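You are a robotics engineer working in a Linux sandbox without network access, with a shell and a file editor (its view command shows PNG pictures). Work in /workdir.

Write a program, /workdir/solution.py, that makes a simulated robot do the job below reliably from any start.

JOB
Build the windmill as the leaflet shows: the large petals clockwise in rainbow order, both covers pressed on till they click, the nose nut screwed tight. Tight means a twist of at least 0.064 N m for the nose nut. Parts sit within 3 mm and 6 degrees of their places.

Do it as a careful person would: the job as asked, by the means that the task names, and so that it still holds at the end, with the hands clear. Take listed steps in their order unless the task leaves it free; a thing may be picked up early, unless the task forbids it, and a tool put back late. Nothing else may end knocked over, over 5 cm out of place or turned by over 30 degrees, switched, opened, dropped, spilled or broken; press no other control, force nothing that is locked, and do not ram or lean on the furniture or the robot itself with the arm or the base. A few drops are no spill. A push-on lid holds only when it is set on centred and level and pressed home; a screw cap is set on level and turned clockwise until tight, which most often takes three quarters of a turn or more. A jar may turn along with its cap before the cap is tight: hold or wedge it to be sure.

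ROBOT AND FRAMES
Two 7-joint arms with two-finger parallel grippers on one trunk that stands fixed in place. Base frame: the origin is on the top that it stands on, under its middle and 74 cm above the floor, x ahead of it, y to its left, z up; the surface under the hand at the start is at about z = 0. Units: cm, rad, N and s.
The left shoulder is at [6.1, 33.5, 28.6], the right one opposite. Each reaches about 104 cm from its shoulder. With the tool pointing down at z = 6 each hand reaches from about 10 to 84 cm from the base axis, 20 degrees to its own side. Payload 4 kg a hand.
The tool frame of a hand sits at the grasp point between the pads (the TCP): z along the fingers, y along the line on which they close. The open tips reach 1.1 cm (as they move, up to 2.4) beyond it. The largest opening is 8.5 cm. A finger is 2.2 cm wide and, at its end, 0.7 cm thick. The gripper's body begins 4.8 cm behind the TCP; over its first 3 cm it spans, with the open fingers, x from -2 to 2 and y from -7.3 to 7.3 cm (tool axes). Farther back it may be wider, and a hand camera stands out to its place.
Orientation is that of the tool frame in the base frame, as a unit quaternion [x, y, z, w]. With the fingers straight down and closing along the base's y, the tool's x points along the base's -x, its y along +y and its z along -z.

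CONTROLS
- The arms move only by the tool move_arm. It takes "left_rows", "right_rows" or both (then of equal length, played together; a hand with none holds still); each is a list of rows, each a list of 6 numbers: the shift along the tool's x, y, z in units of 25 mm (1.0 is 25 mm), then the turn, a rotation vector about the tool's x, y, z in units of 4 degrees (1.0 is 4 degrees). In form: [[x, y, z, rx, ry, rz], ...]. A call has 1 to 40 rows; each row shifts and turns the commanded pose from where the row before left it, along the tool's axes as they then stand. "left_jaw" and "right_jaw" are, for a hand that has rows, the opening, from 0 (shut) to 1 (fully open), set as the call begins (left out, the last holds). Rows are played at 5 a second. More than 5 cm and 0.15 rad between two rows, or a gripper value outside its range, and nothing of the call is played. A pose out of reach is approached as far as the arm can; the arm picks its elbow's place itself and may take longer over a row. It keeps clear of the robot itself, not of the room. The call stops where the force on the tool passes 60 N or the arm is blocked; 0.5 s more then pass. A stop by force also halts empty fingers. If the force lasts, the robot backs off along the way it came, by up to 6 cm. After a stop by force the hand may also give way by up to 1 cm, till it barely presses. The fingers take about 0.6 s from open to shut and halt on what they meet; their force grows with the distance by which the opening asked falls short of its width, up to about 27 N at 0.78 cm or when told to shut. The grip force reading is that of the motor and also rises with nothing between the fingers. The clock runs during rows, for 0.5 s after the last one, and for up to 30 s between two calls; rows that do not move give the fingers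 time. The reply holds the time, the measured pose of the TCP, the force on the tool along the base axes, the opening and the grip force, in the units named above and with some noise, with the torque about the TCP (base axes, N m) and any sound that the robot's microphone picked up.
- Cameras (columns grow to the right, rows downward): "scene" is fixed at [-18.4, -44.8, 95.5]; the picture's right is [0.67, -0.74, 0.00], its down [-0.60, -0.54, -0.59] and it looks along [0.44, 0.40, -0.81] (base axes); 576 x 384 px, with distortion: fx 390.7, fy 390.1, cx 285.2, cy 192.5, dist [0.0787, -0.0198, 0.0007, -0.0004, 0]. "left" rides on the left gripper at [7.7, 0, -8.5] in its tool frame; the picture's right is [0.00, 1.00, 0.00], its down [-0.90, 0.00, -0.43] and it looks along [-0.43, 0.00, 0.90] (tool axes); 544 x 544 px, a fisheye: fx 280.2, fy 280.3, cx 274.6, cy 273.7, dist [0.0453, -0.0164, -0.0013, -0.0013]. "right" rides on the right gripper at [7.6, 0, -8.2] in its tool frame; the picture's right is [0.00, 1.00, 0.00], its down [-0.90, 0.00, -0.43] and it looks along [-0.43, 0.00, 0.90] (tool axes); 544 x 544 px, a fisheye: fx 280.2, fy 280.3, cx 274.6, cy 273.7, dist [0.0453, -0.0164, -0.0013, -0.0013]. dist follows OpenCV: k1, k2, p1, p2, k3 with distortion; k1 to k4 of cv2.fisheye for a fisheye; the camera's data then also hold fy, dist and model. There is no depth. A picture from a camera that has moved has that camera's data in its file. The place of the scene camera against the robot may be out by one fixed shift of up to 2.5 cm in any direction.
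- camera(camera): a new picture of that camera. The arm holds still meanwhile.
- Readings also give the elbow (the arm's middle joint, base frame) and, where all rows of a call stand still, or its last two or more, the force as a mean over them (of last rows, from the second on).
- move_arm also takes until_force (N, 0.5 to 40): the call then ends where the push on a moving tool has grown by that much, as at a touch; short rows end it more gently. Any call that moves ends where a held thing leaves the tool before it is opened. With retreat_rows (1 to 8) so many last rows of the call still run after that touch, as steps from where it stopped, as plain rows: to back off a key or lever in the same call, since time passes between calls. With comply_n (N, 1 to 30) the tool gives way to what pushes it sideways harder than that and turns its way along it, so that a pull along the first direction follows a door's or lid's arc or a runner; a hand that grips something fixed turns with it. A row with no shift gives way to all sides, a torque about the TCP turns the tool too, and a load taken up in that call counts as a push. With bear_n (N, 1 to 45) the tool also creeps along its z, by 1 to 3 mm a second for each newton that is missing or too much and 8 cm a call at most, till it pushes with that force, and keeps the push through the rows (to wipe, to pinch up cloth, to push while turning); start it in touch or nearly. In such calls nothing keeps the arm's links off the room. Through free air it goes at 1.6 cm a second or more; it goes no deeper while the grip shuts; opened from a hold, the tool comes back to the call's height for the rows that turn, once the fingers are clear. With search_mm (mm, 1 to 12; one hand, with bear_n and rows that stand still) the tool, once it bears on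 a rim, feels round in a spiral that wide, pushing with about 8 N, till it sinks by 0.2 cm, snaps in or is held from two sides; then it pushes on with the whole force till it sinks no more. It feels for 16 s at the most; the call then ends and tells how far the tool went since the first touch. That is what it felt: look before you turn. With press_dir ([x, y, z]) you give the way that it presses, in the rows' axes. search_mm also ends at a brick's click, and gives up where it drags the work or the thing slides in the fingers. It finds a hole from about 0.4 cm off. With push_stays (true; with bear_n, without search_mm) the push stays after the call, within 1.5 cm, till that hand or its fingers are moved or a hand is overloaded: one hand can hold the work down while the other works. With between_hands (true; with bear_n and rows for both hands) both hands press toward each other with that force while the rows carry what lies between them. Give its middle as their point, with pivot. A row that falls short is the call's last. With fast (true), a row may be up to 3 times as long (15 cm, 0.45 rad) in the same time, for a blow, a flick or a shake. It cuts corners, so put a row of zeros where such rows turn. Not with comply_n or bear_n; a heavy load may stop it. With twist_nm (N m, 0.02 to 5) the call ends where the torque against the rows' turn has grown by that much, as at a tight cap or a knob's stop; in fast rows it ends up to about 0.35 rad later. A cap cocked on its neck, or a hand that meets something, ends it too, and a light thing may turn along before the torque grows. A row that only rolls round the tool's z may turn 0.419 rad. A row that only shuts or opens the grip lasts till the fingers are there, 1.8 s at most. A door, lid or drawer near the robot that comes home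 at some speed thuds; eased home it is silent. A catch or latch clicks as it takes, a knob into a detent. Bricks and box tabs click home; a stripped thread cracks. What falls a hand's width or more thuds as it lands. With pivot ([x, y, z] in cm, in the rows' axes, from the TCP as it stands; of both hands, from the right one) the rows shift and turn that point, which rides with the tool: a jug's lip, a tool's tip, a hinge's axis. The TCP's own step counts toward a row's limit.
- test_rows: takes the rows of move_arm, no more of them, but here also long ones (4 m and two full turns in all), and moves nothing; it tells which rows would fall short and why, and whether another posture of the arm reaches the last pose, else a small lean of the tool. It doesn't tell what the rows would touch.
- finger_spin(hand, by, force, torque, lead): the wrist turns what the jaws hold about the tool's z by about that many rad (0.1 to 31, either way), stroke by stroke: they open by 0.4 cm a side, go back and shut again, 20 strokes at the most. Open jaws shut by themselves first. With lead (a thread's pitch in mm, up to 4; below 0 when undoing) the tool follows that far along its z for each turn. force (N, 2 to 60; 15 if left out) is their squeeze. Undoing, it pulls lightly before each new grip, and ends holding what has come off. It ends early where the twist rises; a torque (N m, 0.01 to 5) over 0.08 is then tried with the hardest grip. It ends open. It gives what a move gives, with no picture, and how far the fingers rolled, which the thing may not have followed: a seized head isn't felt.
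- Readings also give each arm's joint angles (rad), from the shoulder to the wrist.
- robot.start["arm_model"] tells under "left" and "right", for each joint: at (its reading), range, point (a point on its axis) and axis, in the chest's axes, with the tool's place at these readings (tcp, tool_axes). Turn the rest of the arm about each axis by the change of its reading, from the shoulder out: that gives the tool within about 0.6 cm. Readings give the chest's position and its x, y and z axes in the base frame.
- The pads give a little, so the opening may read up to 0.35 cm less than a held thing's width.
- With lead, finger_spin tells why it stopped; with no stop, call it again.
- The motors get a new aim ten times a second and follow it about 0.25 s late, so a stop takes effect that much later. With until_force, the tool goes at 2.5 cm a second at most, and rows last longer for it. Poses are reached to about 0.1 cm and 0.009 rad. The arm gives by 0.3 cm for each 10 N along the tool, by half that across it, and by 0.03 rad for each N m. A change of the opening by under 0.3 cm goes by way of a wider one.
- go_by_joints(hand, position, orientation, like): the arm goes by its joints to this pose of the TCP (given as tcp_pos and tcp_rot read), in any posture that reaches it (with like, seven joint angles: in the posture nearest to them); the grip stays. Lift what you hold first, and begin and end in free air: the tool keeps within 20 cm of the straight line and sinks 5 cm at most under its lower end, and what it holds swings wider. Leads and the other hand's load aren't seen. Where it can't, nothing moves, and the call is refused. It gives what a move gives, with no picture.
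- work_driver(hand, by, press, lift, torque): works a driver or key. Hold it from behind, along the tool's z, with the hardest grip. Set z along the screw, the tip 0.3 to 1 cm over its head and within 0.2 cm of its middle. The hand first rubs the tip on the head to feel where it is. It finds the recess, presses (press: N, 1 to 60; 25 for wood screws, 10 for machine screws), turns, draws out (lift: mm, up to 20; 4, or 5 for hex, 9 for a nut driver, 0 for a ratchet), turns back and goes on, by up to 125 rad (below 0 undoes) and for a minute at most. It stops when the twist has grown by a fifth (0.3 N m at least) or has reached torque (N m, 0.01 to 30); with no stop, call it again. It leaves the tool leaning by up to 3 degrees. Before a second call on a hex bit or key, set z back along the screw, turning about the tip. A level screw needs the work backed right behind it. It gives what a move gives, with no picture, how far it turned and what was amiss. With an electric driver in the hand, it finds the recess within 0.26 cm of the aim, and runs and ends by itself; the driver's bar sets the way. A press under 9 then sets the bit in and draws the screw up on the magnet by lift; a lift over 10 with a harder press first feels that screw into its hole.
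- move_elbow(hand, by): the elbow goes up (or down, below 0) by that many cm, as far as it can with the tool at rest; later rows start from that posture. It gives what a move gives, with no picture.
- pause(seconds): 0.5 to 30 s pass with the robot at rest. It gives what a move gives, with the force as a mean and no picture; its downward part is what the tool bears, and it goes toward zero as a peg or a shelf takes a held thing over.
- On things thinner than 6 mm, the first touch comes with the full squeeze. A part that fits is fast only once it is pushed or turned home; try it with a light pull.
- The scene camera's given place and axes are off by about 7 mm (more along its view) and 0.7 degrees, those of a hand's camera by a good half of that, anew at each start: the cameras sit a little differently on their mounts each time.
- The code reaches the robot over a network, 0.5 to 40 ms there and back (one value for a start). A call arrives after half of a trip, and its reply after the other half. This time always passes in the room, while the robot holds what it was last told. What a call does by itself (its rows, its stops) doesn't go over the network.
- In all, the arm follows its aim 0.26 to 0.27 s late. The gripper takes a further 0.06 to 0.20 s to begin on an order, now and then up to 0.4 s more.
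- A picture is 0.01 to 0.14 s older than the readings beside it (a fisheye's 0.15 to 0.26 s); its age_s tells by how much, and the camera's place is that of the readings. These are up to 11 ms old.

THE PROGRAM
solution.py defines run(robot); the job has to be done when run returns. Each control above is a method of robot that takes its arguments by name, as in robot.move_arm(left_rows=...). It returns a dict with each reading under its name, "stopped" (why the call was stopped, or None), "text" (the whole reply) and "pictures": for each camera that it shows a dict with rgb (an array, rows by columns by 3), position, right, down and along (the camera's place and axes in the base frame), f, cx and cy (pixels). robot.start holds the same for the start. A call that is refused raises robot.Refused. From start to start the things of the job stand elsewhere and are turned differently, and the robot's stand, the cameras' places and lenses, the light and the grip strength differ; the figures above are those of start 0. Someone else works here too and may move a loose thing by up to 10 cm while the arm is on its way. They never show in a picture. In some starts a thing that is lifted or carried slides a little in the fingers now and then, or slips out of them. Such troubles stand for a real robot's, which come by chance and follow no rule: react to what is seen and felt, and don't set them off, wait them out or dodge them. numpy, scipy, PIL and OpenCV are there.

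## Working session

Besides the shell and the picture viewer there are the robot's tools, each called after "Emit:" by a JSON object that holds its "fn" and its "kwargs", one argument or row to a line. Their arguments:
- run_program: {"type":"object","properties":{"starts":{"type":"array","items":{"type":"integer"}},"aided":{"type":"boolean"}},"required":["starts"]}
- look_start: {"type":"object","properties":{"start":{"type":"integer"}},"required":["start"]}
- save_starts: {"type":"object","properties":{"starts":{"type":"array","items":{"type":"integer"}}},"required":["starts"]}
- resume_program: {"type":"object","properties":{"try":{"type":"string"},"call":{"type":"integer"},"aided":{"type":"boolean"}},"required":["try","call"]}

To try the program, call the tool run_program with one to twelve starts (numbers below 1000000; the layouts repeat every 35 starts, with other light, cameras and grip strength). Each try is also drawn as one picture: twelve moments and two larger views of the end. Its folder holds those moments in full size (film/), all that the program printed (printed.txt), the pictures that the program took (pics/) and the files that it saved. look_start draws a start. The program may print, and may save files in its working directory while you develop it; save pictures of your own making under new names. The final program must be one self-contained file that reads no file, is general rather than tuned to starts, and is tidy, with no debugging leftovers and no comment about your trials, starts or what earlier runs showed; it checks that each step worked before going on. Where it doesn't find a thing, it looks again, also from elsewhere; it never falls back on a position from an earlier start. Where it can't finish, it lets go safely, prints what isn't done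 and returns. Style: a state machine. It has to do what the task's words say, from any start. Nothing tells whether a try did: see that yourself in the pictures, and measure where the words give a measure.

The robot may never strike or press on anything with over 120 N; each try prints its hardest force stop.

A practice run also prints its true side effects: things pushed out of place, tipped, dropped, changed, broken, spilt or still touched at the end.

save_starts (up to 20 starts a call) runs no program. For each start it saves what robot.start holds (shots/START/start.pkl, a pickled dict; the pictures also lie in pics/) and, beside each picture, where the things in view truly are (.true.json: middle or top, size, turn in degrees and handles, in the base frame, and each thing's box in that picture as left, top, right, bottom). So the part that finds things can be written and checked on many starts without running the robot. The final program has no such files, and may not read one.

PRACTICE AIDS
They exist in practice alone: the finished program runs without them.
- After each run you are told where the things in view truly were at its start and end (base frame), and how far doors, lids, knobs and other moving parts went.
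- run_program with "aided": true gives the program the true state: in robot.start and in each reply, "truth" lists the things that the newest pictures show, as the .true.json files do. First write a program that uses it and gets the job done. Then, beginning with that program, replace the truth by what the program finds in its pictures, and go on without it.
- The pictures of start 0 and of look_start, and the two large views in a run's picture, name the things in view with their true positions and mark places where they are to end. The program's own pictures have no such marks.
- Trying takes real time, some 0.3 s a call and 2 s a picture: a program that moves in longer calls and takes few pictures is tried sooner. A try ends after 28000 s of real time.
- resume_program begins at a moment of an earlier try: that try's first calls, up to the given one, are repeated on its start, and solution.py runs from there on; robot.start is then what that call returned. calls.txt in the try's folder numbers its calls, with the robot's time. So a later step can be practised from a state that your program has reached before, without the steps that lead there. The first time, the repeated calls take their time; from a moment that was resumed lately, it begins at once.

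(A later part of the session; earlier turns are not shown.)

```bash
cd /workdir && ls && cat tmp/t41.py && cat src/j_plan.py
```

```text
ba.py
build.py
dev.py
ed.py
ex1.py
ex2.py
ex3.py
ex4.py
ex_common.py
fake.py
fit0.py
harness.py
kin0.py
kin1.py
lib0.py
ortho.py
pics
planeview.py
runs
shots
solution.py
src
start0
summ.py
tmp
tools.py
exec(open('dev.py').read())
rp=Replay('031_start35'); job=rp.at(218); a=job.arm; b=job.bench; p=job.part
print(a.side,a.q,a.other.q,a.opening,a.grip,a.load.pose)
print(plan_insert(a.alone,p,b,np.inf,.25).cost,len(partners(a)))
tools=np.array(b.seats(p))@inverse(a.load.pose); q,st=a.alone.postures(tools); print(st.min())
seats,costs=resting_places(a,list(free_spots(p,b,a.carried.middle))); print(len(seats),costs.min())
tools=np.array(seats)@inverse(a.load.pose); q,st=a.alone.postures(tools); print(np.isfinite(st.min(1)).sum())
k=st.min(1).argmin(); qq=q[k,st[k].argmin()]; print(way_out(a.alone,qq,6*Z)[0] is not None, a.hand_balls()[-8:], a.alone.clearance(a.q,a.hand_balls()))


# ----------------------------------------------------------------------------------------------
# Grips and plans
# ----------------------------------------------------------------------------------------------

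PAD = 1.1
PLAY, RELEASE = 0.9, 0.6
BLADE_GRIP, RETREAT = 0.2, 7
PASSING_COST, RESTING_COST, AS_HELD_COST = 12, 18, 14


@dataclass(eq=False)
class Grip:
    """pose: the tool in the part's frame. fitting: the part can be built in with this grip."""

    pose: np.ndarray
    width: float
    cost: float
    fitting: bool

    @property
    def opening(self):
        return min(self.width + PLAY, FULL_OPENING)


def pinch(frame, width, lean, cost, fitting):
    """A grip across the frame's y, from its z, with the pads' lowest corners level with its origin.

    With a lean above zero the hand leans toward x, and its camera rides on top."""
    side = 1 if lean >= 0 else -1
    inset = max(PAD - 1.2 * abs(lean), 0.3)
    tool = frame @ shift(side * inset) @ turn(Y * lean) @ DOWN @ shift(side * PAD, 0, -finger_reach(width))
    return Grip(tool, width, cost, fitting)


def edge_pinches(outline, width, depth, cost):
    """Grips on a sheet, from all round its edge."""
    normal = ring_normal(outline)
    for before, point, after in list(zip(np.roll(outline, 2, 0), outline, np.roll(outline, -2, 0)))[::3]:
        out = unit(np.cross(after - before, normal))
        for side in (normal, -normal):
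            yield pinch(pose(point - depth * out, np.array([np.cross(side, out), side, out]).T), width, 0, cost, False)


def face_pinches(petal, frame, width, span, height):
    """Grips on two faces of a petal's head or peg, from all round, as deep as the blade, table and socket allow."""
    points = apply(inverse(frame), np.r_[petal.shape.cloud, petal.shape.points])
    neck = 0.16 * (petal.shape is LARGE_PETAL) * (points[:, 0] > span / 2 + 0.02)
    blade = points[(np.abs(points[:, 1]) > width / 2 + 0.04 - neck) & (np.abs(points[:, 1]) < width / 2 + 1.8)]
    face = box(np.linspace(-span / 2, span / 2, 15), [0], np.linspace(0, height, 15))
    offsets = np.arange(-1.5, 1.51, 0.05)

    def clearing(plane, aside, margin):
        """How far back the fingertips stay to clear a plane, given as the row that yields heights above it."""
        return (margin - plane[3] - offsets * plane[0] + PAD * abs(plane[0]) + aside * abs(plane[1])) / plane[2]

    for lean in np.radians(np.arange(-180, 180, 12)):
        axes, fitting = turn(Y * lean), height > 0 and abs(lean) < rad(62)
        table = (petal.pose @ frame @ axes)[2]
        (u, _, v), (face_u, _, face_v) = apply(axes.T, blade).T, apply(axes.T, face).T
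        tips = np.maximum(np.where(np.abs(u - offsets[:, None]) < PAD + 0.15, v + 0.18, -9).max(1), face_v.min() + 0.35)
        if fitting:
            tips = np.maximum(tips, clearing(axes[2], 0, 0.3))
        if table[2] > 0.3:
            tips = np.maximum(tips, clearing(table, (width + PLAY) / 2 + 0.7, 0.15))
        depths = np.where(np.abs(face_u - offsets[:, None]) < PAD, face_v - tips[:, None], 0)
        contact = (depths > 0).mean(1)
        k = np.argmax(contact - 0.04 * np.abs(offsets - face_u.mean()))
        cost = 5 * max(0.7 - contact[k], 0) + 15 * max(0.55 - depths[k].max(), 0) + min(abs(lean), 1)
        for side in (0, np.pi) if contact[k] > 0.12 and depths[k].max() > 0.3 else ():
            tool = frame @ axes @ shift(offsets[k], 0, tips[k] + finger_reach(width)) @ DOWN @ turn(Z * side)
            yield Grip(tool, width, cost, fitting)


def grips(part):
    shape = part.shape
    if shape.blades:
        return [*face_pinches(part, np.eye(4), HEAD_WIDTH, HEAD_LENGTH, HEAD_TOP),
                *face_pinches(part, turn(Z * np.pi / 2), HEAD_LENGTH, HEAD_WIDTH, HEAD_TOP),
                *face_pinches(part, turn(Z * np.pi / 2), 1.2, 0.78, -1.55),
                *edge_pinches(shape.blades[0], BLADE_GRIP, 2.0, 0.5)]
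    width, floor = {COLLAR: (1.8, 0.22), NUT: (2.6, 0.2), LARGE_HUB: (2.2, 2.15), SMALL_HUB: (2.2, 2.15),
                    LARGE_COVER: (2.36, 0.47), SMALL_COVER: (2.36, 0.47)}[shape]
    found = [pinch(shift(z=floor), width, lean, 1.5 * abs(lean) + (lean < 0), shape is not NUT or lean == 0)
             for lean in np.radians([0, 12, 24, 33, 42, 52, 62, -35, -48, -60])]
    radius, height = shape.corners[:, 0].max(), shape.corners[:, 2].max()
    if 2 * radius < FULL_OPENING - 0.3:
        underside = shift(z=min(height - 0.2, 1.0)) @ turn(X * np.pi)
        found += [pinch(underside, 2 * radius, lean, 1 + abs(lean), False) for lean in np.radians([0, 30, 60])]
    if shape in DRUMS:
        across_ends = pose(shape.middle) @ turn(X * np.pi / 2) @ shift(z=finger_reach(height) - 0.6) @ DOWN
        found += [Grip(across_ends @ shift(aside), height, 3 + abs(aside), False) for aside in (0, -0.7, 0.7)]
    else:
        found += list(edge_pinches(circle(radius, 0.15), 0.3, 1.4, 2))[:2]
    return found


def hand_gap(tool, opening, points):
    """How near the gripper comes to the points, up to 1 cm."""
    local = apply(inverse(tool), points)
    local = local[(np.abs(local - [2, 0, -11]) < [8.5, 9, 14.5]).all(1)]
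    return gripper_bulk(opening).distances(local).min(initial=1.0)


def above_table(tool, opening):
    """How much lower the gripper could go before it is too near the table."""
    corners = gripper_bulk(opening).corners
    return (apply(tool, corners)[:, 2] - np.where(corners[:, 2] > -1, 0.08, 0.6)).min()


def crowding(way, opening, things):
    """How tight the gripper's way is among the things; infinite where it would touch one."""
    tools = [way[0]] + [t for a, b in zip(way, way[1:]) for t in between(a, b, 1.5, 0.1)]
    total = 0.0
    for thing in neighbours(way[0][:3, 3], things, 20):
        cloud = thing.cloud
        for tool in tools:
            least = hand_gap(tool, opening, cloud) if tool is tools[0] else min(least, hand_gap(tool, opening, cloud))
            if least < 0.08:
                return np.inf
        total += 3 * max(0.8 - least, 0)
    return total


def suits(part, tool, grip):
    """Whether the fingers come in past the part and close on nothing but the faces meant."""
    cloud = part.cloud
    return (hand_gap(tool, grip.width + 0.2, cloud) > 0.03
            and all(hand_gap(tool @ shift(z=-back), grip.opening, cloud) > 0.08 for back in (0, 1, 2)))


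@dataclass(eq=False)
class Reach:
    """A straight way in from free air. way runs from the target outward; q is the posture at its outer end."""

    cost: float
    choice: int = -1
    way: list = None
    q: np.ndarray = None


def has_room(arm, trail):
    return joint_margin(trail).min() > 0.05 and arm.clearance(trail).min() > -0.5


def way_out(arm, q, first):
    """The way from a posture, first along a vector and then up into free air, and the posture there."""
    hand = arm.hand_balls()
    way, trail = [arm.chain.forward(q)[0]], [q]
    for step in [first] + [3 * Z] * 6:
        way.append(moved(way[-1], step))
        trail = arm.chain.follow(trail[-1], way[-1])
        if not has_room(arm, trail):
            break
        if arm.clearance(trail[-1], hand) > 0.5:
            return way, trail[-1]
    return None, None


def best_reach(arm, tools, costs, steps, hindrance, limit=np.inf):
    """The cheapest of these tool poses that the arm can get to. hindrance(way) adds to a pose's cost.

    steps(tool) gives two shifts: the first of the way out, and one that the arm must have room for as well."""
    best = Reach(limit)
    if not len(tools):
        return best
    q, strain = arm.postures(tools)
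    total = strain + 0.3 * arm.effort(q) + np.asarray(costs)[:, None]
    for k in np.argsort(total.min(1)):
        if total[k].min() >= best.cost:
            break
        first, also = steps(tools[k])
        hindered = hindrance([tools[k], moved(tools[k], first)])
        for j in np.argsort(total[k])[:5]:
            if total[k, j] + hindered >= best.cost:
                break
            way, outer = way_out(arm, q[k, j], first)
            if way and has_room(arm, arm.chain.follow(q[k, j], moved(tools[k], also))):
                best = Reach(total[k, j] + hindered, k, way, outer)
    return best


def spins_of(shape):
    return SPINS[:1] if shape.blades else SPINS


def swept(part, shifts):
    """Points that a part passes as it is shifted from one of these offsets to the next."""
    line = [p for a, b in zip(shifts, shifts[1:]) for p in np.linspace(a, b, int(length(b - a) / 0.3) + 2)]
    return (part.cloud[::4] + np.array(line)[:, None]).reshape(-1, 3)


def is_covered(part, things, start=Z):
    """Whether the windmill is in the way of lifting a part straight up."""
    above = [t for t in things if t.shape is ROTOR or t.pose[2, 3] > max(3.5, part.middle[2] + 2)]
    lifted = swept(part, [start, start + 8 * Z])
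    return any(t.distances(lifted).min() < 0.15 for t in neighbours(part.middle + start, above, part.shape.radius + 6))


def first_lift(part, things):
    """The shift after which a part can go straight up: out from under the petals, if it lies there."""
    if not is_covered(part, things):
        return 0.5 * Z
    axle = next(t for t in things if t.shape is AXLE)
    out = unit((part.middle - axle.middle) * [1, 1, 0])
    for far, angle, height in itertools.product((3, 6, 10, 14), (0, 0.7, -0.7, 1.3, -1.3), (0.5, 1.2, 2.7)):
        aside = apply(turn(Z * angle), far * out) + height * Z
        if not is_covered(part, things, aside):
            passed = swept(part, [height * Z, aside])
            if all(t.distances(passed).min() > 0.1 for t in neighbours(part.middle, things, far + part.shape.radius)):
                return aside
    return 0.5 * Z


def plan_pick(arm, part, grip, things, lift, limit):
    """The best way for an arm to take this grip on a part."""
    tools = [part.pose @ spin @ grip.pose for spin in spins_of(part.shape)]
    tools = [t for t in tools if min(above_table(t, grip.opening), above_table(t, grip.width)) > 0]

    def hindrance(way):
        if not suits(part, way[0], grip):
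            return np.inf
        way_up = [moved(way[0], offset) for offset in (0 * Z, lift[2] * Z, lift, lift + 6 * Z)]
        return crowding(way, grip.opening, things) + crowding(way_up, grip.width, things) / 4

    costs = [grip.cost + 0.8 * (1 + t[2, 2]) for t in tools]
    return best_reach(arm.supposing(opening=grip.opening), tools, costs, lambda t: (backward(t, 8), lift + 3 * Z),
                      hindrance, limit)


def plan_take(arms, part, things, onward=lambda arm, limit: 0, limit=np.inf):
    """The best way to pick a part up, as (cost, arm, grip, reach). onward gives the cost of what follows."""
    best, lift = (limit, None, None, None), first_lift(part, things)
    for grip, arm in itertools.product(sorted(grips(part), key=lambda g: (not g.fitting, g.cost)), arms):
        idle = arm.alone
        reach = plan_pick(idle, part, grip, things, lift, best[0])
        if reach.way:
            loaded = idle.supposing(load=part.at(inverse(grip.pose)), grip=grip, opening=grip.width)
            cost = reach.cost + onward(loaded, best[0] - reach.cost)
            if cost < best[0]:
                best = (cost, arm, grip, reach)
    return best


def free_pushes(part, things):
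    """The shifts along the table that a part has room for.

    Each comes with the spot behind the part where the fingertips start, and the height of the part's edge there."""
    cloud = part.cloud
    offsets = (cloud - part.middle) * [1, 1, 0]
    for push in np.r_[circle(4, 0, 12), circle(8, 0, 12)] if lowest_point(part.shape, part.pose) < 1 else ():
        passed, ahead = swept(part, [0 * Z, push]), unit(push)
        if all(t.distances(passed).min() > -0.15 for t in neighbours(part.middle, things, part.shape.radius + 9)):
            along = np.where(length(np.cross(offsets, ahead)) < 1.8, offsets @ ahead, np.inf)
            edge = cloud[along < along.min() + 0.5, 2].max()
            yield push + 1.2 * ahead, part.middle + (along.min() - 1.9) * ahead, edge


def plan_shove(arms, part, things):
    """The best way to push a part with shut fingers to where it can be picked up, as (arm, reach, push).

    Fingers that point ahead would ride up over a low edge."""
    best = (None, Reach(np.inf), None)
    for (push, start, edge), arm in itertools.product(free_pushes(part, things), arms):
        tips = [shift(*start[:2]) @ spin @ turn(Y * lean) @ DOWN for spin in SPINS[::2] for lean in (0, -0.35, 0.35)]
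        tools = [t @ shift(z=-finger_reach(0)) for t in tips if edge > 1 or t[:3, 2] @ unit(push) < 0.05]
        tools = [moved(t, (0.08 - above_table(t, 0)) * Z) for t in tools]

        def hindrance(way):
            return crowding(way, 0, things + [part]) + crowding([way[0], moved(way[0], push)], 0, things)

        reach = best_reach(arm.alone.supposing(opening=0), tools, [3 * (1 + t[2, 2]) for t in tools],
                           lambda t: (backward(t, 8), push), hindrance, best[1].cost)
        if reach.way and arm.room.to_table_edge(part.middle + push) > part.shape.radius + 2:
            reach.cost += plan_take(arms, part.at(moved(part.pose, push)), things, limit=20)[0]
            best = min(best, (arm, reach, push), key=lambda plan: plan[1].cost)
    return best


def plan_put(arm, seats, costs, things, height, limit):
    """The best way to bring a load straight down from a height into one of the seats, and the empty hand out."""
    width, tools = arm.grip.width, np.array(seats) @ inverse(arm.load.pose)

    def hindrance(way):
        way_back = [way[0], way[0] @ shift(z=-RETREAT)]
        return (crowding(way, width, things) + crowding(way_back, width + RELEASE, things)) / 2

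    return best_reach(arm, tools, costs, lambda t: (height * Z, backward(t, 4)), hindrance, limit)


def gates_of(shape):
    """The heights above its seat at which a part may catch: a socket's mouth, the axle's tip and its shoulder."""
    if shape in HUBS:
        return [PEG_LENGTH]
    return [height - LEVELS[shape] for height in (AXLE_TOP, AXLE_SHOULDER) if height > LEVELS[shape]]


def plan_insert(arm, part, bench, limit, leeway=0.0):
    if not arm.grip.fitting:
        return Reach(limit)
    seats = [moved(seat, leeway * Z) for seat in bench.seats(part)]
    return plan_put(arm, seats, np.zeros(len(seats)), bench.others(part), max(gates_of(part.shape)[0] + 3, 6), limit)


def free_spots(part, bench, near):
    """Spots on the table with room for a part, spread over both sides of the windmill, as (cost, spot)."""
    spots = box(np.arange(14, 62, 3), bench.foot[1] + np.arange(-51, 52, 3), [1])
    room = np.min([t.distances(spots) - 4 * (t.shape in (LEAFLET, PLINTH, MAST)) for t in bench.others(part)], 0)
    keep_off = [(bench.foot, 18)] + [(spot, 4) for spot in bench.shunned]
    room = np.min([room] + [length(spots[:, :2] - spot[:2]) - by for spot, by in keep_off], 0) - part.shape.radius
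    costs = 0.08 * length(spots - near) + np.maximum(4.5 - room, 0) + 30 * np.maximum(1.5 - room, 0)
    for side in (spots[:, 1] > bench.foot[1], spots[:, 1] <= bench.foot[1]):
        left = np.where(side, costs, np.inf)
        for _ in range(4):
            best = left.argmin()
            yield costs[best], spots[best]
            left += 6 * (length(spots - spots[best]) < 9)


def resting_places(arm, spots):
    """Poses in which a load may be let go over these spots, and their costs. The last resort is as it is held."""
    shape, seats, costs = arm.load.shape, [], []
    rests = [(8 * (k > 0), rest) for k, rest in enumerate(shape.rests)] + [(AS_HELD_COST, DOWN @ arm.load.pose)]
    for awkward, rest in rests:
        rest = moved(rest, -apply(rest, shape.middle) * [1, 1, 0] - lowest_point(shape, rest) * Z)
        fall = max(-above_table(rest @ inverse(arm.load.pose), arm.grip.width + RELEASE), 0)
        for (cost, spot), spin in itertools.product(spots, SPINS[::2]) if fall < 0.3 or awkward == AS_HELD_COST else ():
            seats.append(shift(*spot[:2], fall) @ spin @ rest)
            costs.append(cost + awkward + 4 * fall)
    return seats, np.array(costs)


def is_handy(grip, shape):
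    """Whether this is the usual grip on a part that lies on the table."""
    return {LARGE_PETAL: grip.width == HEAD_WIDTH, SMALL_PETAL: grip.width == BLADE_GRIP}.get(shape, grip.fitting)


def partners(arm):
    """The fitting grips that a second hand can take on a load: (cost, grip, its pose in the first hand's frame)."""
    load, width, found = arm.load, arm.grip.width, []
    closed, opened = (gripper_bulk(w).cloud for w in (width, width + PLAY))
    for grip, spin in itertools.product(grips(load.at(shift(z=20))), spins_of(load.shape)[::3]):
        tool = load.pose @ spin @ grip.pose
        if grip.fitting and tool[2, 2] < 0.1 and grip.cost < 0.9:
            least = min([hand_gap(tool @ shift(z=-back), grip.opening, closed) for back in (0, 1.5, 3, 6)]
                        + [hand_gap(tool, grip.width, opened - back * Z) for back in (0, 1.5, 3, 6)])
            if least > 0.25 and suits(load, tool, grip):
                found.append((2 * grip.cost + 4 * (1 - least) + abs(tool[2, 2] + 0.6), grip, tool))
    return sorted(found, key=lambda entry: entry[0])


def plan_pass(giver, tool_in_giver, grip):
    """Where two hands can meet: (the giver's posture, the taker's reach), or None."""
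    taker, random = giver.other, giver.random
    theirs = backward(tool_in_giver, 1)
    side = unit(-Z - theirs) * giver.chain.sign
    up = unit(theirs - Z + 0.01 * np.cross(side, [0.6, 0.8, 0]))
    meeting = pose(giver.load.middle, np.array([np.cross(side, up), side, up]).T)
    turns = Rotation.from_euler("ZYX", random.normal(size=(500, 3)) * [0.45, 0.5, 0.2]).as_matrix()
    places = [pose(random.uniform([20, -32, 10], [58, 32, 26]), r) for r in turns]
    tools = np.array(places) @ inverse(meeting)
    ready = taker.alone.supposing(opening=grip.opening)
    q, strain = giver.postures(tools, giver.hand_balls())
    total = strain.min(1) + ready.postures(tools @ tool_in_giver, ready.hand_balls())[1].min(1)
    total += np.array([0.15 * p[2, 3] + 3 * (length(p[:2, 3] - giver.room.axle[:2]) < 20) for p in places])
    for k in np.argsort(total)[:12]:
        posture, target = q[k, strain[k].argmin()], tools[k] @ tool_in_giver
        if np.isfinite(total[k]):
            facing = ready.supposing(other=giver.supposing(q=posture))
            reach = best_reach(facing, [target], [0], lambda t: (backward(t, 11), 0 * Z), lambda way: 0)
            if reach.way:
                there = taker.supposing(q=taker.chain.follow(reach.q, target)[-1], opening=grip.width)
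                if way_out(giver.supposing(other=there, load=None), posture, backward(tools[k], 11))[0]:
                    return posture, reach
    return None
```

```bash
cd /workdir && cat src/k_job.py
```

```text
# ----------------------------------------------------------------------------------------------
# The job, as a state machine
# ----------------------------------------------------------------------------------------------

ATTEMPTS = 12
NUT_TWIST, NUT_PITCH_MM = 0.13, 0.8
# Where the left hand looks, the right one opposite: a spot from the axle's foot, a distance, a side and a lean.
OUTLOOKS = [(10, 36, 0, 40, 120, -10), (-12, 34, 0, 38, 60, -10), (-10, 4, 0, 38, 30, -10),
            (0, 0, 9, 20, 70, 20), (0, 0, 9, 20, -70, 20)]
# The offsets at which a part is tried, one after the other, where it catches.
PROBES = [np.zeros(3)] * 2 + [circle(r, 0, 6)[k] for r in (0.14, 0.28) for k in (0, 2, 4, 5, 1, 3)]


class State(enum.Enum):
    """Each state is the method of Job with its name, which returns the next state."""

    (SURVEY, CHOOSE, SEARCH, SHOVE, PICK, DECIDE, HAND_OVER, LAY_DOWN, INSERT, LOWER, PRESS, TIGHTEN, LET_GO,
     INSPECT, RECOVER, CHECK_FINGERS, FINISH) = range(17)


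class Job:
    def __init__(self, robot):
        self.robot, self.bench, self.room = robot, Bench(), Room()
        self.arms = left, right = Arm(robot, "left", self.room), Arm(robot, "right", self.room)
        left.other, right.other = right, left
        self.random = np.random.default_rng(5)
        self.part = self.arm = self.reach = self.seat = self.aside = self.slipped = None
        self.clearing, self.clear_of_rotor = False, set()
        self.inspection_due, self.clicked = False, set()
        self.attempts, self.searches = collections.Counter(), collections.Counter()
        self.failed_grips = []
        self.setbacks = self.passes = 0
        self.nut_turned = 0.0

    def run(self, state=State.SURVEY):
        while state:
            try:
                state = getattr(self, state.name.lower())()
            except Exception as trouble:  # whatever goes wrong, the hands must let go and get clear
                print(f"{self.part.name if self.part else 'survey'}: {trouble}")
                if state is State.FINISH:
                    return
                if state in (State.PICK, State.HAND_OVER, State.INSERT):
                    self.blame_grip()
                if state in (State.INSERT, State.LOWER, State.PRESS, State.TIGHTEN, State.LET_GO):
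                    self.inspection_due = True
                self.attempts[self.part] += 1
                self.setbacks += 1
                state = State.RECOVER if self.attempts[self.part] < ATTEMPTS else State.FINISH

    def blame_grip(self):
        """Makes the present grip, and those like it, a worse choice for this part from now on."""
        self.failed_grips.append((self.part, self.arm.side, self.arm.grip.pose))

    # Looking

    def screens(self, arm):
        """What may hide things from an arm's camera, besides its own gripper."""
        return [arm.other.gripper] + [a.carried for a in self.arms if a.load]

    def look(self, arm):
        view = arm.look()
        self.bench.notice(view, self.screens(arm))
        return view

    def look_round(self, variation):
        """Pictures of the whole table, and of the axle from near by."""
        views = []
        for arm in self.arms:
            arm.other.park()
            s = arm.chain.sign
            for x, y, z, distance, side, lean in OUTLOOKS:
                dx, dy, more_side, more_lean = variation * self.random.uniform([-9, -9, -70, 0], [9, 9, 70, 35])
                spot = self.room.axle + [x + dx, s * y + dy, z * (1 - variation)]
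                views.append(look_at(arm, spot, distance, rad(s * side + more_side), rad(lean + more_lean)))
        return [view for view in views if view]

    def look_near(self, arm, spot, distance, lean):
        """Pictures of a spot from three sides."""
        arm.other.park()
        views = [look_at(arm, spot, distance, rad(side), rad(lean)) for side in (-70, 70, 180)]
        return [view for view in views if view]

    def survey(self):
        """Finds the cradle, then looks all over the table for the parts."""
        for arm in self.arms:
            arm.camera = Camera(self.robot.start, arm.side)
        views = [View(self.robot.start, arm.camera) for arm in self.arms]
        for view in views:
            mount_from_fingers(view)
        cradle = find_cradle(views)
        for arm in self.arms:
            if not cradle:
                spot = self.random.uniform([25, 0, 0], [40, 25 * arm.chain.sign, 0])
                views += self.look_near(arm, spot, 45, 0)
                cradle = find_cradle(views)
        if not cradle:
            raise Trouble("the cradle is not in sight")
        self.room.axle = cradle.pose[:3, 3]
        views += self.look_round(0.3 if self.attempts[None] else 0)
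        if not self.bench.calibrate(cradle, views) and self.attempts[None] < 3:
            self.bench = Bench()
            raise Trouble("the pictures do not agree on where the axle is")
        self.room.axle, self.room.leaflet = self.bench.foot, self.bench.leaflet.pose
        self.bench.find_parts(views)
        return State.CHOOSE

    def sought(self):
        """The lost parts that are needed now, or that have not yet been looked for twice."""
        return [p for p in self.bench.lost if p is self.part or self.searches[p] < 2]

    def search(self):
        """Looks for a lost part: round the place where it may be, else all over."""
        bench, part = self.bench, self.sought()[0]
        spot = bench.clue(part)
        self.searches[part] += 1
        if spot is None:
            views = self.look_round(1)
        else:
            arm = min(self.arms, key=lambda a: abs(length(spot - a.chain.shoulder) - 45))
            views = self.look_near(arm, spot * [1, 1, 0], 30, 15)
        for view in views:
            bench.notice(view, [])
        lost = bench.lost
        if self.part in lost:
            bench.find_in_seat(self.part, views)
        bench.find_parts(views)
        self.clear_of_rotor -= set(lost)
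        for found in set(lost) - set(bench.lost):
            self.searches[found] = 0
            note("found", found.name, found.middle, np.round(tilt_of(found.pose), 2))  #D
        if part.pose is None and spot is not None:
            bench.shunned.append(spot)
        if self.part.pose is None and part is self.part and spot is None:
            raise Trouble("it is not in sight")
        if self.part.pose is not None and self.part.shape not in (*COVERS, NUT):
            seat, aside, above, lean = bench.off_seat(self.part)
            if max(aside, above) < 0.35 and lean < 0.15:
                self.build_in(seat)
        return State.CHOOSE

    def surroundings(self, arm):
        return neighbours(arm.carried.middle, self.bench.others(), 20) + [arm.other.gripper]

    def check_hold(self, arm, view):
        """Measures how the load sits in the fingers, with the other hand's camera too if it has slid.

        Tells whether the hold is good enough to build the part in."""
        load, others, pads = arm.carried, self.surroundings(arm), arm.tool @ shift(z=1.6)
        snug = -0.5 < arm.opening - arm.grip.width < 0.35
        if support(load, [view], others)[1] < max(0.7 * support(load, [view], [])[1], 25):
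            note("hold hidden", snug)  #D
            return snug
        sight = apply(inverse(pads), view.eye)
        axes = pads @ turn(Y * math.atan2(sight[0], sight[2]))
        held = refine(as_held(load), [view], others, HELD * [1, 1, 1, 1, 0.01 if load.shape is NUT else 1, 1], axes)
        mark = likeness(held, [view], others)
        rival = find_in_hand(load, pads, [view], others)
        slid = likeness(rival, [view], others) > mark + 0.1 and gap(rival.pose, held.pose)[0] > 0.1
        distance, angle = gap(pads, held.pose @ inverse(load.pose) @ pads)
        note("hold", np.round([mark, distance, angle], 2), slid, "%.2f" % likeness(rival, [view], others), arm.opening)  #D
        if mark > (CRISP if load.shape is LARGE_PETAL else LIKELY) and distance < 0.25 and angle < 0.14 and not slid:
            arm.load = load.at(inverse(arm.tool) @ held.pose)
            return snug
        return self.find_hold(arm, [view] + self.look_at_load(arm)) and snug

    def look_at_load(self, arm):
        """A picture of an arm's load by the other hand, past the nearer finger, if it can get there."""
        back = arm.other.chain.shoulder - arm.carried.middle
        past_finger = 0.8 * arm.tool[:3, 0] - np.sign(back @ arm.tool[:3, 1]) * arm.tool[:3, 1]
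        side = math.atan2(*past_finger[1::-1]) - math.atan2(*back[1::-1])
        view = look_at(arm.other, arm.carried.middle, 22, side, rad(45))
        arm.other.park()
        return [view] if view else []

    def find_hold(self, arm, views, enough=DOUBTFUL):
        """Finds the load anew between the pads; tells whether it did."""
        others = self.surroundings(arm) + [arm.gripper]
        seen = find_in_hand(arm.carried, arm.tool @ shift(z=1.6), views, others)
        note("find_hold", len(views), "%.2f" % likeness(seen, views, others), untwist(inverse(arm.tool @ shift(z=1.6)) @ seen.pose @ inverse(arm.carried.pose) @ arm.tool @ shift(z=1.6)).round(2))  #D
        if likeness(seen, views, others) < enough:
            return False
        arm.load = arm.load.at(inverse(arm.tool) @ seen.pose)
        return seen.shape is not NUT or not arm.grip.fitting or tilt_of(DOWN @ arm.load.pose) < 0.1

    # Planning

    def with_rotor(self, things):
        return things + [Thing("rotor", ROTOR, None, self.bench.axle.pose)]

    def in_the_way(self, part):
        """Whether the windmill will have made the part hard to pick up by the time that its turn comes."""
        bench, now = self.bench, self.bench.others(part)
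        if length(part.middle[:2] - bench.foot[:2]) > 30:
            return False
        hub, first_petal = bench.parts[1:3]
        later = now + [hub.at(bench.seats(hub)[0])] if part is first_petal else self.with_rotor(now)
        if is_covered(part, later):
            return True
        costs = [plan_take(self.arms, part, things)[0] for things in (now, later)]
        return costs[1] > costs[0] + 3

    def building_cost(self, arm, limit):
        """The cost of building the part in from this hold, if need be by way of the other hand."""
        cost = plan_insert(arm, self.part, self.bench, limit).cost
        return min([cost] + [PASSING_COST + entry[0] for entry in (partners(arm) if cost > PASSING_COST else ())])

    def plan(self, part, clearing):
        """Chooses the arm and the grip for a part by all that is to follow, and gives the state that comes next."""
        things, spots = self.bench.others(part), list(free_spots(part, self.bench, part.middle))
        self.part, self.clearing = part, clearing

        def onward(arm, limit):
            failures = sum(p is part and side == arm.side and sum(gap(grip, arm.grip.pose) * np.array([1, 4])) < 1.5
                           for p, side, grip in self.failed_grips)
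            limit -= 2 * failures ** 2
            cost, detour = (limit, 0) if clearing else (self.building_cost(arm, limit), RESTING_COST)
            if cost > detour:
                cost = detour + plan_put(arm, *resting_places(arm, spots), things, 6, cost - detour).cost
            return cost + 2 * failures ** 2 if cost < limit - 1e-6 else np.inf

        cost, arm, grip, reach = plan_take(self.arms, part, things, onward)
        if not arm:
            return State.SHOVE
        self.arm, self.reach, arm.grip = arm, reach, grip
        note("PLAN", part.name, "clearing" * clearing, arm.side, "cost %.1f" % cost, "w", grip.width, "dir", (-grip.pose[:3, 2]).round(2), part.middle.round(0))  #D
        return State.PICK

    def choose(self):
        """The next part in the leaflet's order, after any that the large hub and its petals would shut in."""
        bench = self.bench
        self.part = (bench.waiting or bench.parts[-1:])[0]
        if self.sought():
            return State.SEARCH
        if self.inspection_due and bench.built and bench.built[-1] not in self.clicked:
            return State.INSPECT
        self.inspection_due = False
        if not bench.waiting:
            return State.FINISH
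        for part in bench.loose[1:] if self.part.shape in (LARGE_HUB, LARGE_PETAL) else ():
            if part not in self.clear_of_rotor and self.attempts[part] < 4 and self.in_the_way(part):
                return self.plan(part, clearing=True)
            self.clear_of_rotor.add(part)
        return self.plan(self.part, clearing=False)

    # Handling

    def shove(self):
        """Pushes a part that no grip reaches along the table, into the open."""
        part, bench = self.part, self.bench
        arm, reach, push = plan_shove(self.arms, part, bench.others(part))
        if not arm:
            bench.lose(part)
            raise Trouble("there is no way to pick it up")
        note("shove", part.name, arm.side, reach.cost, push, reach.way[0][:3, 3])  #D
        arm.other.park()
        arm.set_opening(0)
        arm.go(reach.q)
        self.look(arm)
        if part.pose is None:
            raise Trouble("it is no longer where it was")
        bench.lose(part, part.middle + push)
        if arm.glide(*reach.way[-2::-1], step=0.7, until_force=4)["stopped"]:
            raise Trouble("the fingers met something on their way in")
        arm.lower(0.8, 2)
        arm.glide(moved(arm.tool, push), step=0.4, until_force=8, bear_n=2, press_dir=(-arm.tool[2, :3]).tolist())
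        arm.glide(moved(arm.tool, 0.5 * Z - unit(push)), until_force=8)
        arm.rise(5)
        self.attempts[part] += 1
        return State.CHOOSE if self.attempts[part] < ATTEMPTS else State.FINISH

    def pick(self):
        arm, part, bench, way = self.arm, self.part, self.bench, self.reach.way
        held, nearby = inverse(way[0]) @ part.pose, neighbours(part.middle, bench.loose, 20)
        self.setbacks = self.passes = 0
        arm.other.park()
        arm.set_opening(arm.grip.opening)
        arm.go(self.reach.q)
        views = [self.look(arm)]
        if not set(nearby) & set(bench.lost):
            arm.glide(*way[-2:0:-1], way[0] @ shift(z=-3), until_force=10)
            views.append(self.look(arm))
        if part.pose is not None:
            bench.confirm(part, views)
        if set(nearby) & set(bench.lost):
            raise Trouble("something is no longer where it was")
        place, lift = part.pose, first_lift(part, bench.others(part))
        seat, aside, above, lean = (None, np.inf, 0, 0) if self.clearing else bench.off_seat(part)
        bench.lose(part)
        self.take(arm, place, held)
        if aside < 0.4 and lean < 0.3 and -0.5 < above < gates_of(part.shape)[-1] - 0.2 and arm.grip.fitting:
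            self.seat, self.aside, arm.heard = seat, 0 * Z, ""
            return State.TIGHTEN if part.shape is NUT else State.LOWER
        if lift[:2].any():
            arm.glide(moved(arm.tool, lift[2] * Z), moved(arm.tool, lift), until_force=6)
< truncated lines 298-339 >
...ng = plan_pass(giver, relative, taker.grip)
            if meeting:
                break
        else:
            return State.LAY_DOWN
        (posture, reach), held = meeting, inverse(relative) @ giver.load.pose
        self.passes += 1
        giver.go(posture)
        taker.set_opening(taker.grip.opening)
        taker.go(reach.q)
        taker.glide(*reach.way[-2:0:-1], giver.carried.pose @ inverse(held) @ shift(z=-4), until_force=10)
        expected = giver.load.pose
        if not self.find_hold(giver, [giver.look(), taker.look()]):
            raise Trouble("it is not seen between the hands")
        room = hand_gap(giver.load.pose @ inverse(held), taker.grip.opening, gripper_bulk(giver.opening).cloud)
        if room < 0.1 or gap(expected, giver.load.pose)[1] > 0.3:
            raise Trouble("it has slid too far for the other hand")
        self.take(taker, giver.carried.pose, held)
        self.arm = taker
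        self.release(giver, PLAY, 11)
        giver.park()
        return State.DECIDE

    def plan_rest(self):
        """A resting place for the load from which it is easy to go on: (pose, reach, whether it lies stably)."""
        arm, part, bench = self.arm, self.part, self.bench
        seats, costs = resting_places(arm, list(free_spots(part, bench, arm.carried.middle)))
        hassle, plans = self.setbacks * self.random.random(len(costs)), []
        things = self.with_rotor(bench.others()) if self.clearing else bench.others()
        good = 3 if self.clearing else 7 + PASSING_COST * (part.shape is SMALL_PETAL)

        def onward(hand, limit):
            if self.clearing:
                return 0 if is_handy(hand.grip, part.shape) else np.inf
            return self.building_cost(hand, limit)

        for _ in range(12):
            reach = plan_put(arm.alone, seats, costs + hassle, bench.others(), 6, np.inf)
            if not reach.way:
                break
            seat = seats[reach.choice]
            stable = any(length(seat[2, :3] - rest[2, :3]) < 0.05 for rest in part.shape.rests)
            later = plan_take(self.arms, part.at(seat), things, onward, good + 12)[0] if stable else good
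            note("rest?", seat[:2, 3].round(), "%.0f" % np.degrees(yaw_of(seat)), "%.1f %.1f" % (reach.cost, later))  #D
            plans.append((reach.cost - hassle[reach.choice] + later, seat, reach, stable))
            if later <= good or len(plans) > 3 and min(plan[0] for plan in plans) < good + 5:
                break
            hassle += [2 * (distance < 12) + 2 * (angle < 0.6) for distance, angle in (gap(s, seat) for s in seats)]
        if not plans:
            raise Trouble("there is no place to lay it down")
        return min(plans, key=lambda plan: plan[0])[1:]

    def lay_down(self):
        """Lays the part on a free stretch of the table."""
        arm, part, bench = self.arm, self.part, self.bench
        self.attempts[part] += 1
        if not self.clearing:
            self.blame_grip()
        seat, reach, stable = self.plan_rest()
        arm.other.park()
        arm.go(reach.q)
        arm.glide(*reach.way[-2:0:-1], moved(reach.way[0], 1.5 * Z), until_force=4)
        for _ in range(3):
            if arm.tool[2, 3] > reach.way[0][2, 3] + 0.2:
                arm.glide(moved(reach.way[0], -0.1 * Z), step=0.2, until_force=2.5)
        place = arm.carried.pose
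        note("rest", stable, untwist(inverse(seat) @ place).round(2))  #D
        if gap(place, seat)[0] > 0.5 and self.setbacks < 2:
            bench.shunned.append(arm.carried.middle)
            raise Trouble("it has met something above the table")
        bench.place(part, moved(place, -lowest_point(part.shape, place) * Z))
        if not stable or gap(place, seat)[0] > 0.3:
            bench.lose(part)
        self.clear_of_rotor.add(part)
        self.release(arm)
        self.look(arm)
        arm.rise()
        return State.CHOOSE if self.attempts[part] < ATTEMPTS else State.FINISH

    # Building

    def over_seat(self, height, aside=0 * Z):
        """The tool pose that holds the part at a height above its seat."""
        return moved(self.seat @ inverse(self.arm.load.pose), height * Z + aside)

    @property
    def height(self):
        return (self.arm.carried.pose - self.seat)[2, 3]

    def pass_gate(self, gate, centre):
        """Feels for the way past a place where the part may catch. Gives the offset at which it went through."""
        level = gate
        for probe in PROBES:
            self.arm.settle(self.over_seat(level + 0.3, centre + probe), until_force=6)
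            reply = self.arm.glide(self.over_seat(level - 0.45, centre + probe), step=0.15, until_force=4)
            note("gate", np.round(level, 2), np.round(centre + probe, 2)[:2], reply["stopped"], untwist(inverse(self.seat) @ self.arm.carried.pose).round(2))  #D
            if not reply["stopped"]:
                return centre + probe
            level = max(level, self.height - 0.1)
            if level > gate + 0.45:
                break
        raise Trouble("it does not go in")

    def find_thread(self, gate):
        """Sets the nut on the thread, which is so when it sinks below where its underside meets the axle's tip."""
        arm, tip = self.arm, None
        for probe in [0.7 * arm.tool[:3, 1]] + PROBES:
            arm.settle(self.over_seat(gate + 0.4, probe), until_force=6)
            reply = arm.glide(self.over_seat(gate - 1.1, probe), step=0.15, until_force=4)
            note("thread", probe.round(2)[:2], reply["stopped"], untwist(inverse(self.seat) @ arm.carried.pose).round(2))  #D
            if not reply["stopped"]:
                break
            if tip is not None and self.height < tip - 0.25:
                return
            tip = self.height if tip is None else tip
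            arm.glide(moved(arm.tool, 0.5 * Z))
        raise Trouble("it does not go onto the thread")

    def insert(self):
        """Threads the part onto the axle, or sets it into its socket."""
        arm, part, bench, reach = self.arm, self.part, self.bench, self.reach
        gates, self.seat = gates_of(part.shape), bench.seats(part)[reach.choice]
        arm.other.park()
        arm.go(reach.q)
        hover = self.over_seat(gates[0] + 1)
        for way in ([], [t for t in reach.way[-2:0:-1] if t[2, 3] > hover[2, 3] + 1] + [hover]):
            if way:
                arm.glide(*way, until_force=8)
            view = self.look(arm)
            if not self.check_hold(arm, view):
                raise Trouble("it sits badly in the fingers")
            if way and part.shape in HUBS and not bench.follow_hub(bench.hub_of(part), [view], self.screens(arm)):
                raise Trouble("its hub is not seen on the axle")
            self.seat = bench.seats(part)[reach.choice]
            distance, angle = gap(hover, self.over_seat(gates[0] + 1))
            if distance > 0.8 or angle > 0.2:
                raise Trouble("it or its seat has shifted")
        if part.shape is NUT:
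            self.find_thread(gates[0])
            return State.TIGHTEN
        arm.heard, self.aside = "", 0 * Z
        for gate in gates:
            self.aside = self.pass_gate(gate, self.aside)
        return State.LOWER

    def lower(self):
        """Takes the part down to its seat. If it sticks, the grip is loosened so that it can right itself.

        A part that stays stuck is let go: pulling it out would lift what it is wedged in."""
        arm, is_cover = self.arm, self.part.shape in COVERS
        for attempt in range(9):
            if self.height > 1.5:
                arm.glide(self.over_seat(0.9, self.aside), step=0.5, until_force=6)
            reply = arm.glide(self.over_seat(-0.8, self.aside), step=0.15, until_force=4)
            note("down", untwist(inverse(self.seat) @ arm.carried.pose).round(2), arm.force, arm.heard)  #D
            if not attempt and not reply["stopped"] and not is_cover:
                raise Trouble("there is nothing for it to rest on")
            if self.height < (0.9 if is_cover else 0.3):
                break
            if attempt == 1 and not is_cover:
                arm.set_opening(arm.opening - 0.2)
            arm.rub()
            self.inspection_due = True
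        return State.PRESS if is_cover and self.height < 1.3 else State.LET_GO

    def press(self):
        """Presses a cover on till it clicks: first as it is held, then with the fingertips on its plate."""
        arm = self.arm
        self.bench.lose(self.part, self.seat[:3, 3])
        arm.load = None
        for force, gripping in ((10, True), (18, True), (18, False), (30, False), (40, False)):
            if "snap" in arm.heard:
                break
            if not gripping:
                arm.set_opening(arm.grip.width + RELEASE)
                arm.lower(1.2, 4)
            arm.rub()
            arm.lower(1 + force / 12, force, step=0.2)
            note("press", force, arm.tool[2, 3], arm.force, arm.heard)  #D
            arm.ease()
        return State.LET_GO

    def tighten(self):
        """Screws the nut on till the twist rises, and tries once more to make sure that it turns no further."""
        arm, stops = self.arm, 0
        lowest = self.over_seat(0)[2, 3]
        self.bench.lose(self.part, self.seat[:3, 3])
        arm.load = None
        for _ in range(12):
            reply = arm.call("finger_spin", hand=arm.side, by=9, force=20, torque=NUT_TWIST, lead=NUT_PITCH_MM)
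            self.nut_turned += reply["fingers rolled"]
            stops = stops + 1 if "twist" in (reply["stopped"] or "") else 0
            if "nothing" in (reply["stopped"] or ""):
                self.nut_turned = 0
                raise Trouble("it has come off the axle")
            note("spin", reply["fingers rolled"], reply["stopped"], arm.tool[:3, 3] - self.bench.foot, arm.heard)  #D
            if stops > 1 and reply["fingers rolled"] < 0.4:
                return State.LET_GO
            if stops and self.nut_turned < 12:
                arm.call("finger_spin", hand=arm.side, by=-self.nut_turned - 1, force=20, lead=-NUT_PITCH_MM)
                self.nut_turned = stops = 0
            arm.settle(shift(*self.seat[:2, 3], max(arm.tool[2, 3], lowest)) @ turn(Z * yaw_of(arm.tool @ DOWN)) @ DOWN,
                       until_force=6)
        raise Trouble("it does not get tight")

    def build_in(self, seat):
        self.bench.build_in(self.part, seat)
        if len(self.bench.built) > 2:
            self.room.rotor_top = max(p.cloud[:, 2].max() for p in self.bench.built)

    def let_go(self):
        """Leaves the part in its seat and looks at it. Before a cover goes on, and at the end, all is inspected."""
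        arm, part, bench = self.arm, self.part, self.bench
        arm.ease()
        self.build_in(self.seat)
        self.release(arm)
        view = self.look(arm)
        if part.shape in SOCKETS or part.shape in HUBS:
            bench.follow_hub(part if part.shape in SOCKETS else bench.hub_of(part), [view], [])
        if part.shape in COVERS and "snap" in arm.heard:
            self.clicked.add(part)
        elif part.shape in COVERS or not bench.is_seated(part, [view], 0.55, if_hidden=False):
            self.inspection_due = True
        if not bench.waiting or bench.waiting[0].shape in COVERS:
            self.inspection_due = True
        arm.rise()
        return State.CHOOSE

    def inspect(self):
        """Looks from three sides whether the uppermost parts are in their seats.

        Those that are not count as lost, and what lies under them is inspected next."""
        bench, top = self.bench, self.bench.built[-1]
        views = self.look_near(self.arm, np.r_[bench.foot[:2], top.middle[2]], 22, 35)
        hub = bench.hub_of(top) if top.shape in HUBS else top if top.shape in SOCKETS else None
        if hub:
            bench.follow_hub(hub, views, [])
        for self.part in [p for p in (bench.petals_of(hub) if top.shape in HUBS else [top])
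                          if not bench.is_seated(p, views, 0.28, if_hidden=True)]:
            bench.lose(self.part)
        if self.part.pose is None:
            raise Trouble("it is not in its seat")
        self.inspection_due = False
        return State.CHOOSE

    # When things go wrong, and the end

    def recover(self):
        """Gets both hands into free air, the empty one first."""
        for arm in self.arms:
            if arm.has_dropped:
                self.bench.lose(self.part, arm.carried.middle)
                self.slipped, arm.load = arm.load if arm.grip.width == BLADE_GRIP else None, None
        for arm in sorted(self.arms, key=lambda a: a.load is not None):
            arm.ease()
            if not arm.load and arm.clearance(arm.q, arm.hand_balls()) < 0:
                arm.set_opening(max(arm.opening + RELEASE, 2))
                arm.back_off(RETREAT)
            arm.rise(3 if arm.load else 0)
        if not all(arm.route(arm.parked) for arm in self.arms):
            for arm in self.arms * 2:
                with contextlib.suppress(Trouble):
                    arm.park()
        if any(arm.load for arm in self.arms):
            return State.DECIDE
        if self.slipped:
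            return State.CHECK_FINGERS
        return State.CHOOSE if self.bench.fixtures else State.SURVEY

    def check_fingers(self):
        """A thin blade that has left the pads may hang on a finger. If it does, the other hand takes it off."""
        arm, held, self.slipped = self.arm, self.slipped, None
        arm.load, arm.grip = held, Grip(arm.grip.pose, 0, 0, False)
        views = [arm.look()] + self.look_at_load(arm)
        for side in (0, -1, 1):
            arm.load = held.at(shift(y=side * (arm.opening / 2 + 0.65)) @ held.pose)
            if self.find_hold(arm, views, LIKELY):
                return State.HAND_OVER
        arm.load = None
        return State.CHOOSE

    def set_down(self):
        """The last resort with a part in hand: straight down till it touches something."""
        self.arm.lower(max(lowest_point(self.part.shape, self.arm.carried.pose), 0.1), 3, step=0.5)
        self.release(self.arm)
        self.arm.rise()

    def finish(self):
        """Lets go of what is still held, takes the hands away and tells what is not done."""
        for step in (self.recover, self.lay_down, self.set_down):
            with contextlib.suppress(Trouble):
                if step == self.recover or any(arm.load for arm in self.arms):
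                    step()
        for arm in self.arms:
            with contextlib.suppress(Trouble):
                arm.park()
        for cover in self.bench.built:
            if cover.shape in COVERS and cover not in self.clicked:
                print(f"The {cover.name} is down in its seat, but no click was heard.")
        missing = ", ".join(part.name for part in self.bench.waiting)
        print(f"Not built in: {missing}." if missing else "The windmill is built.")


def run(robot):
    Job(robot).run()
```

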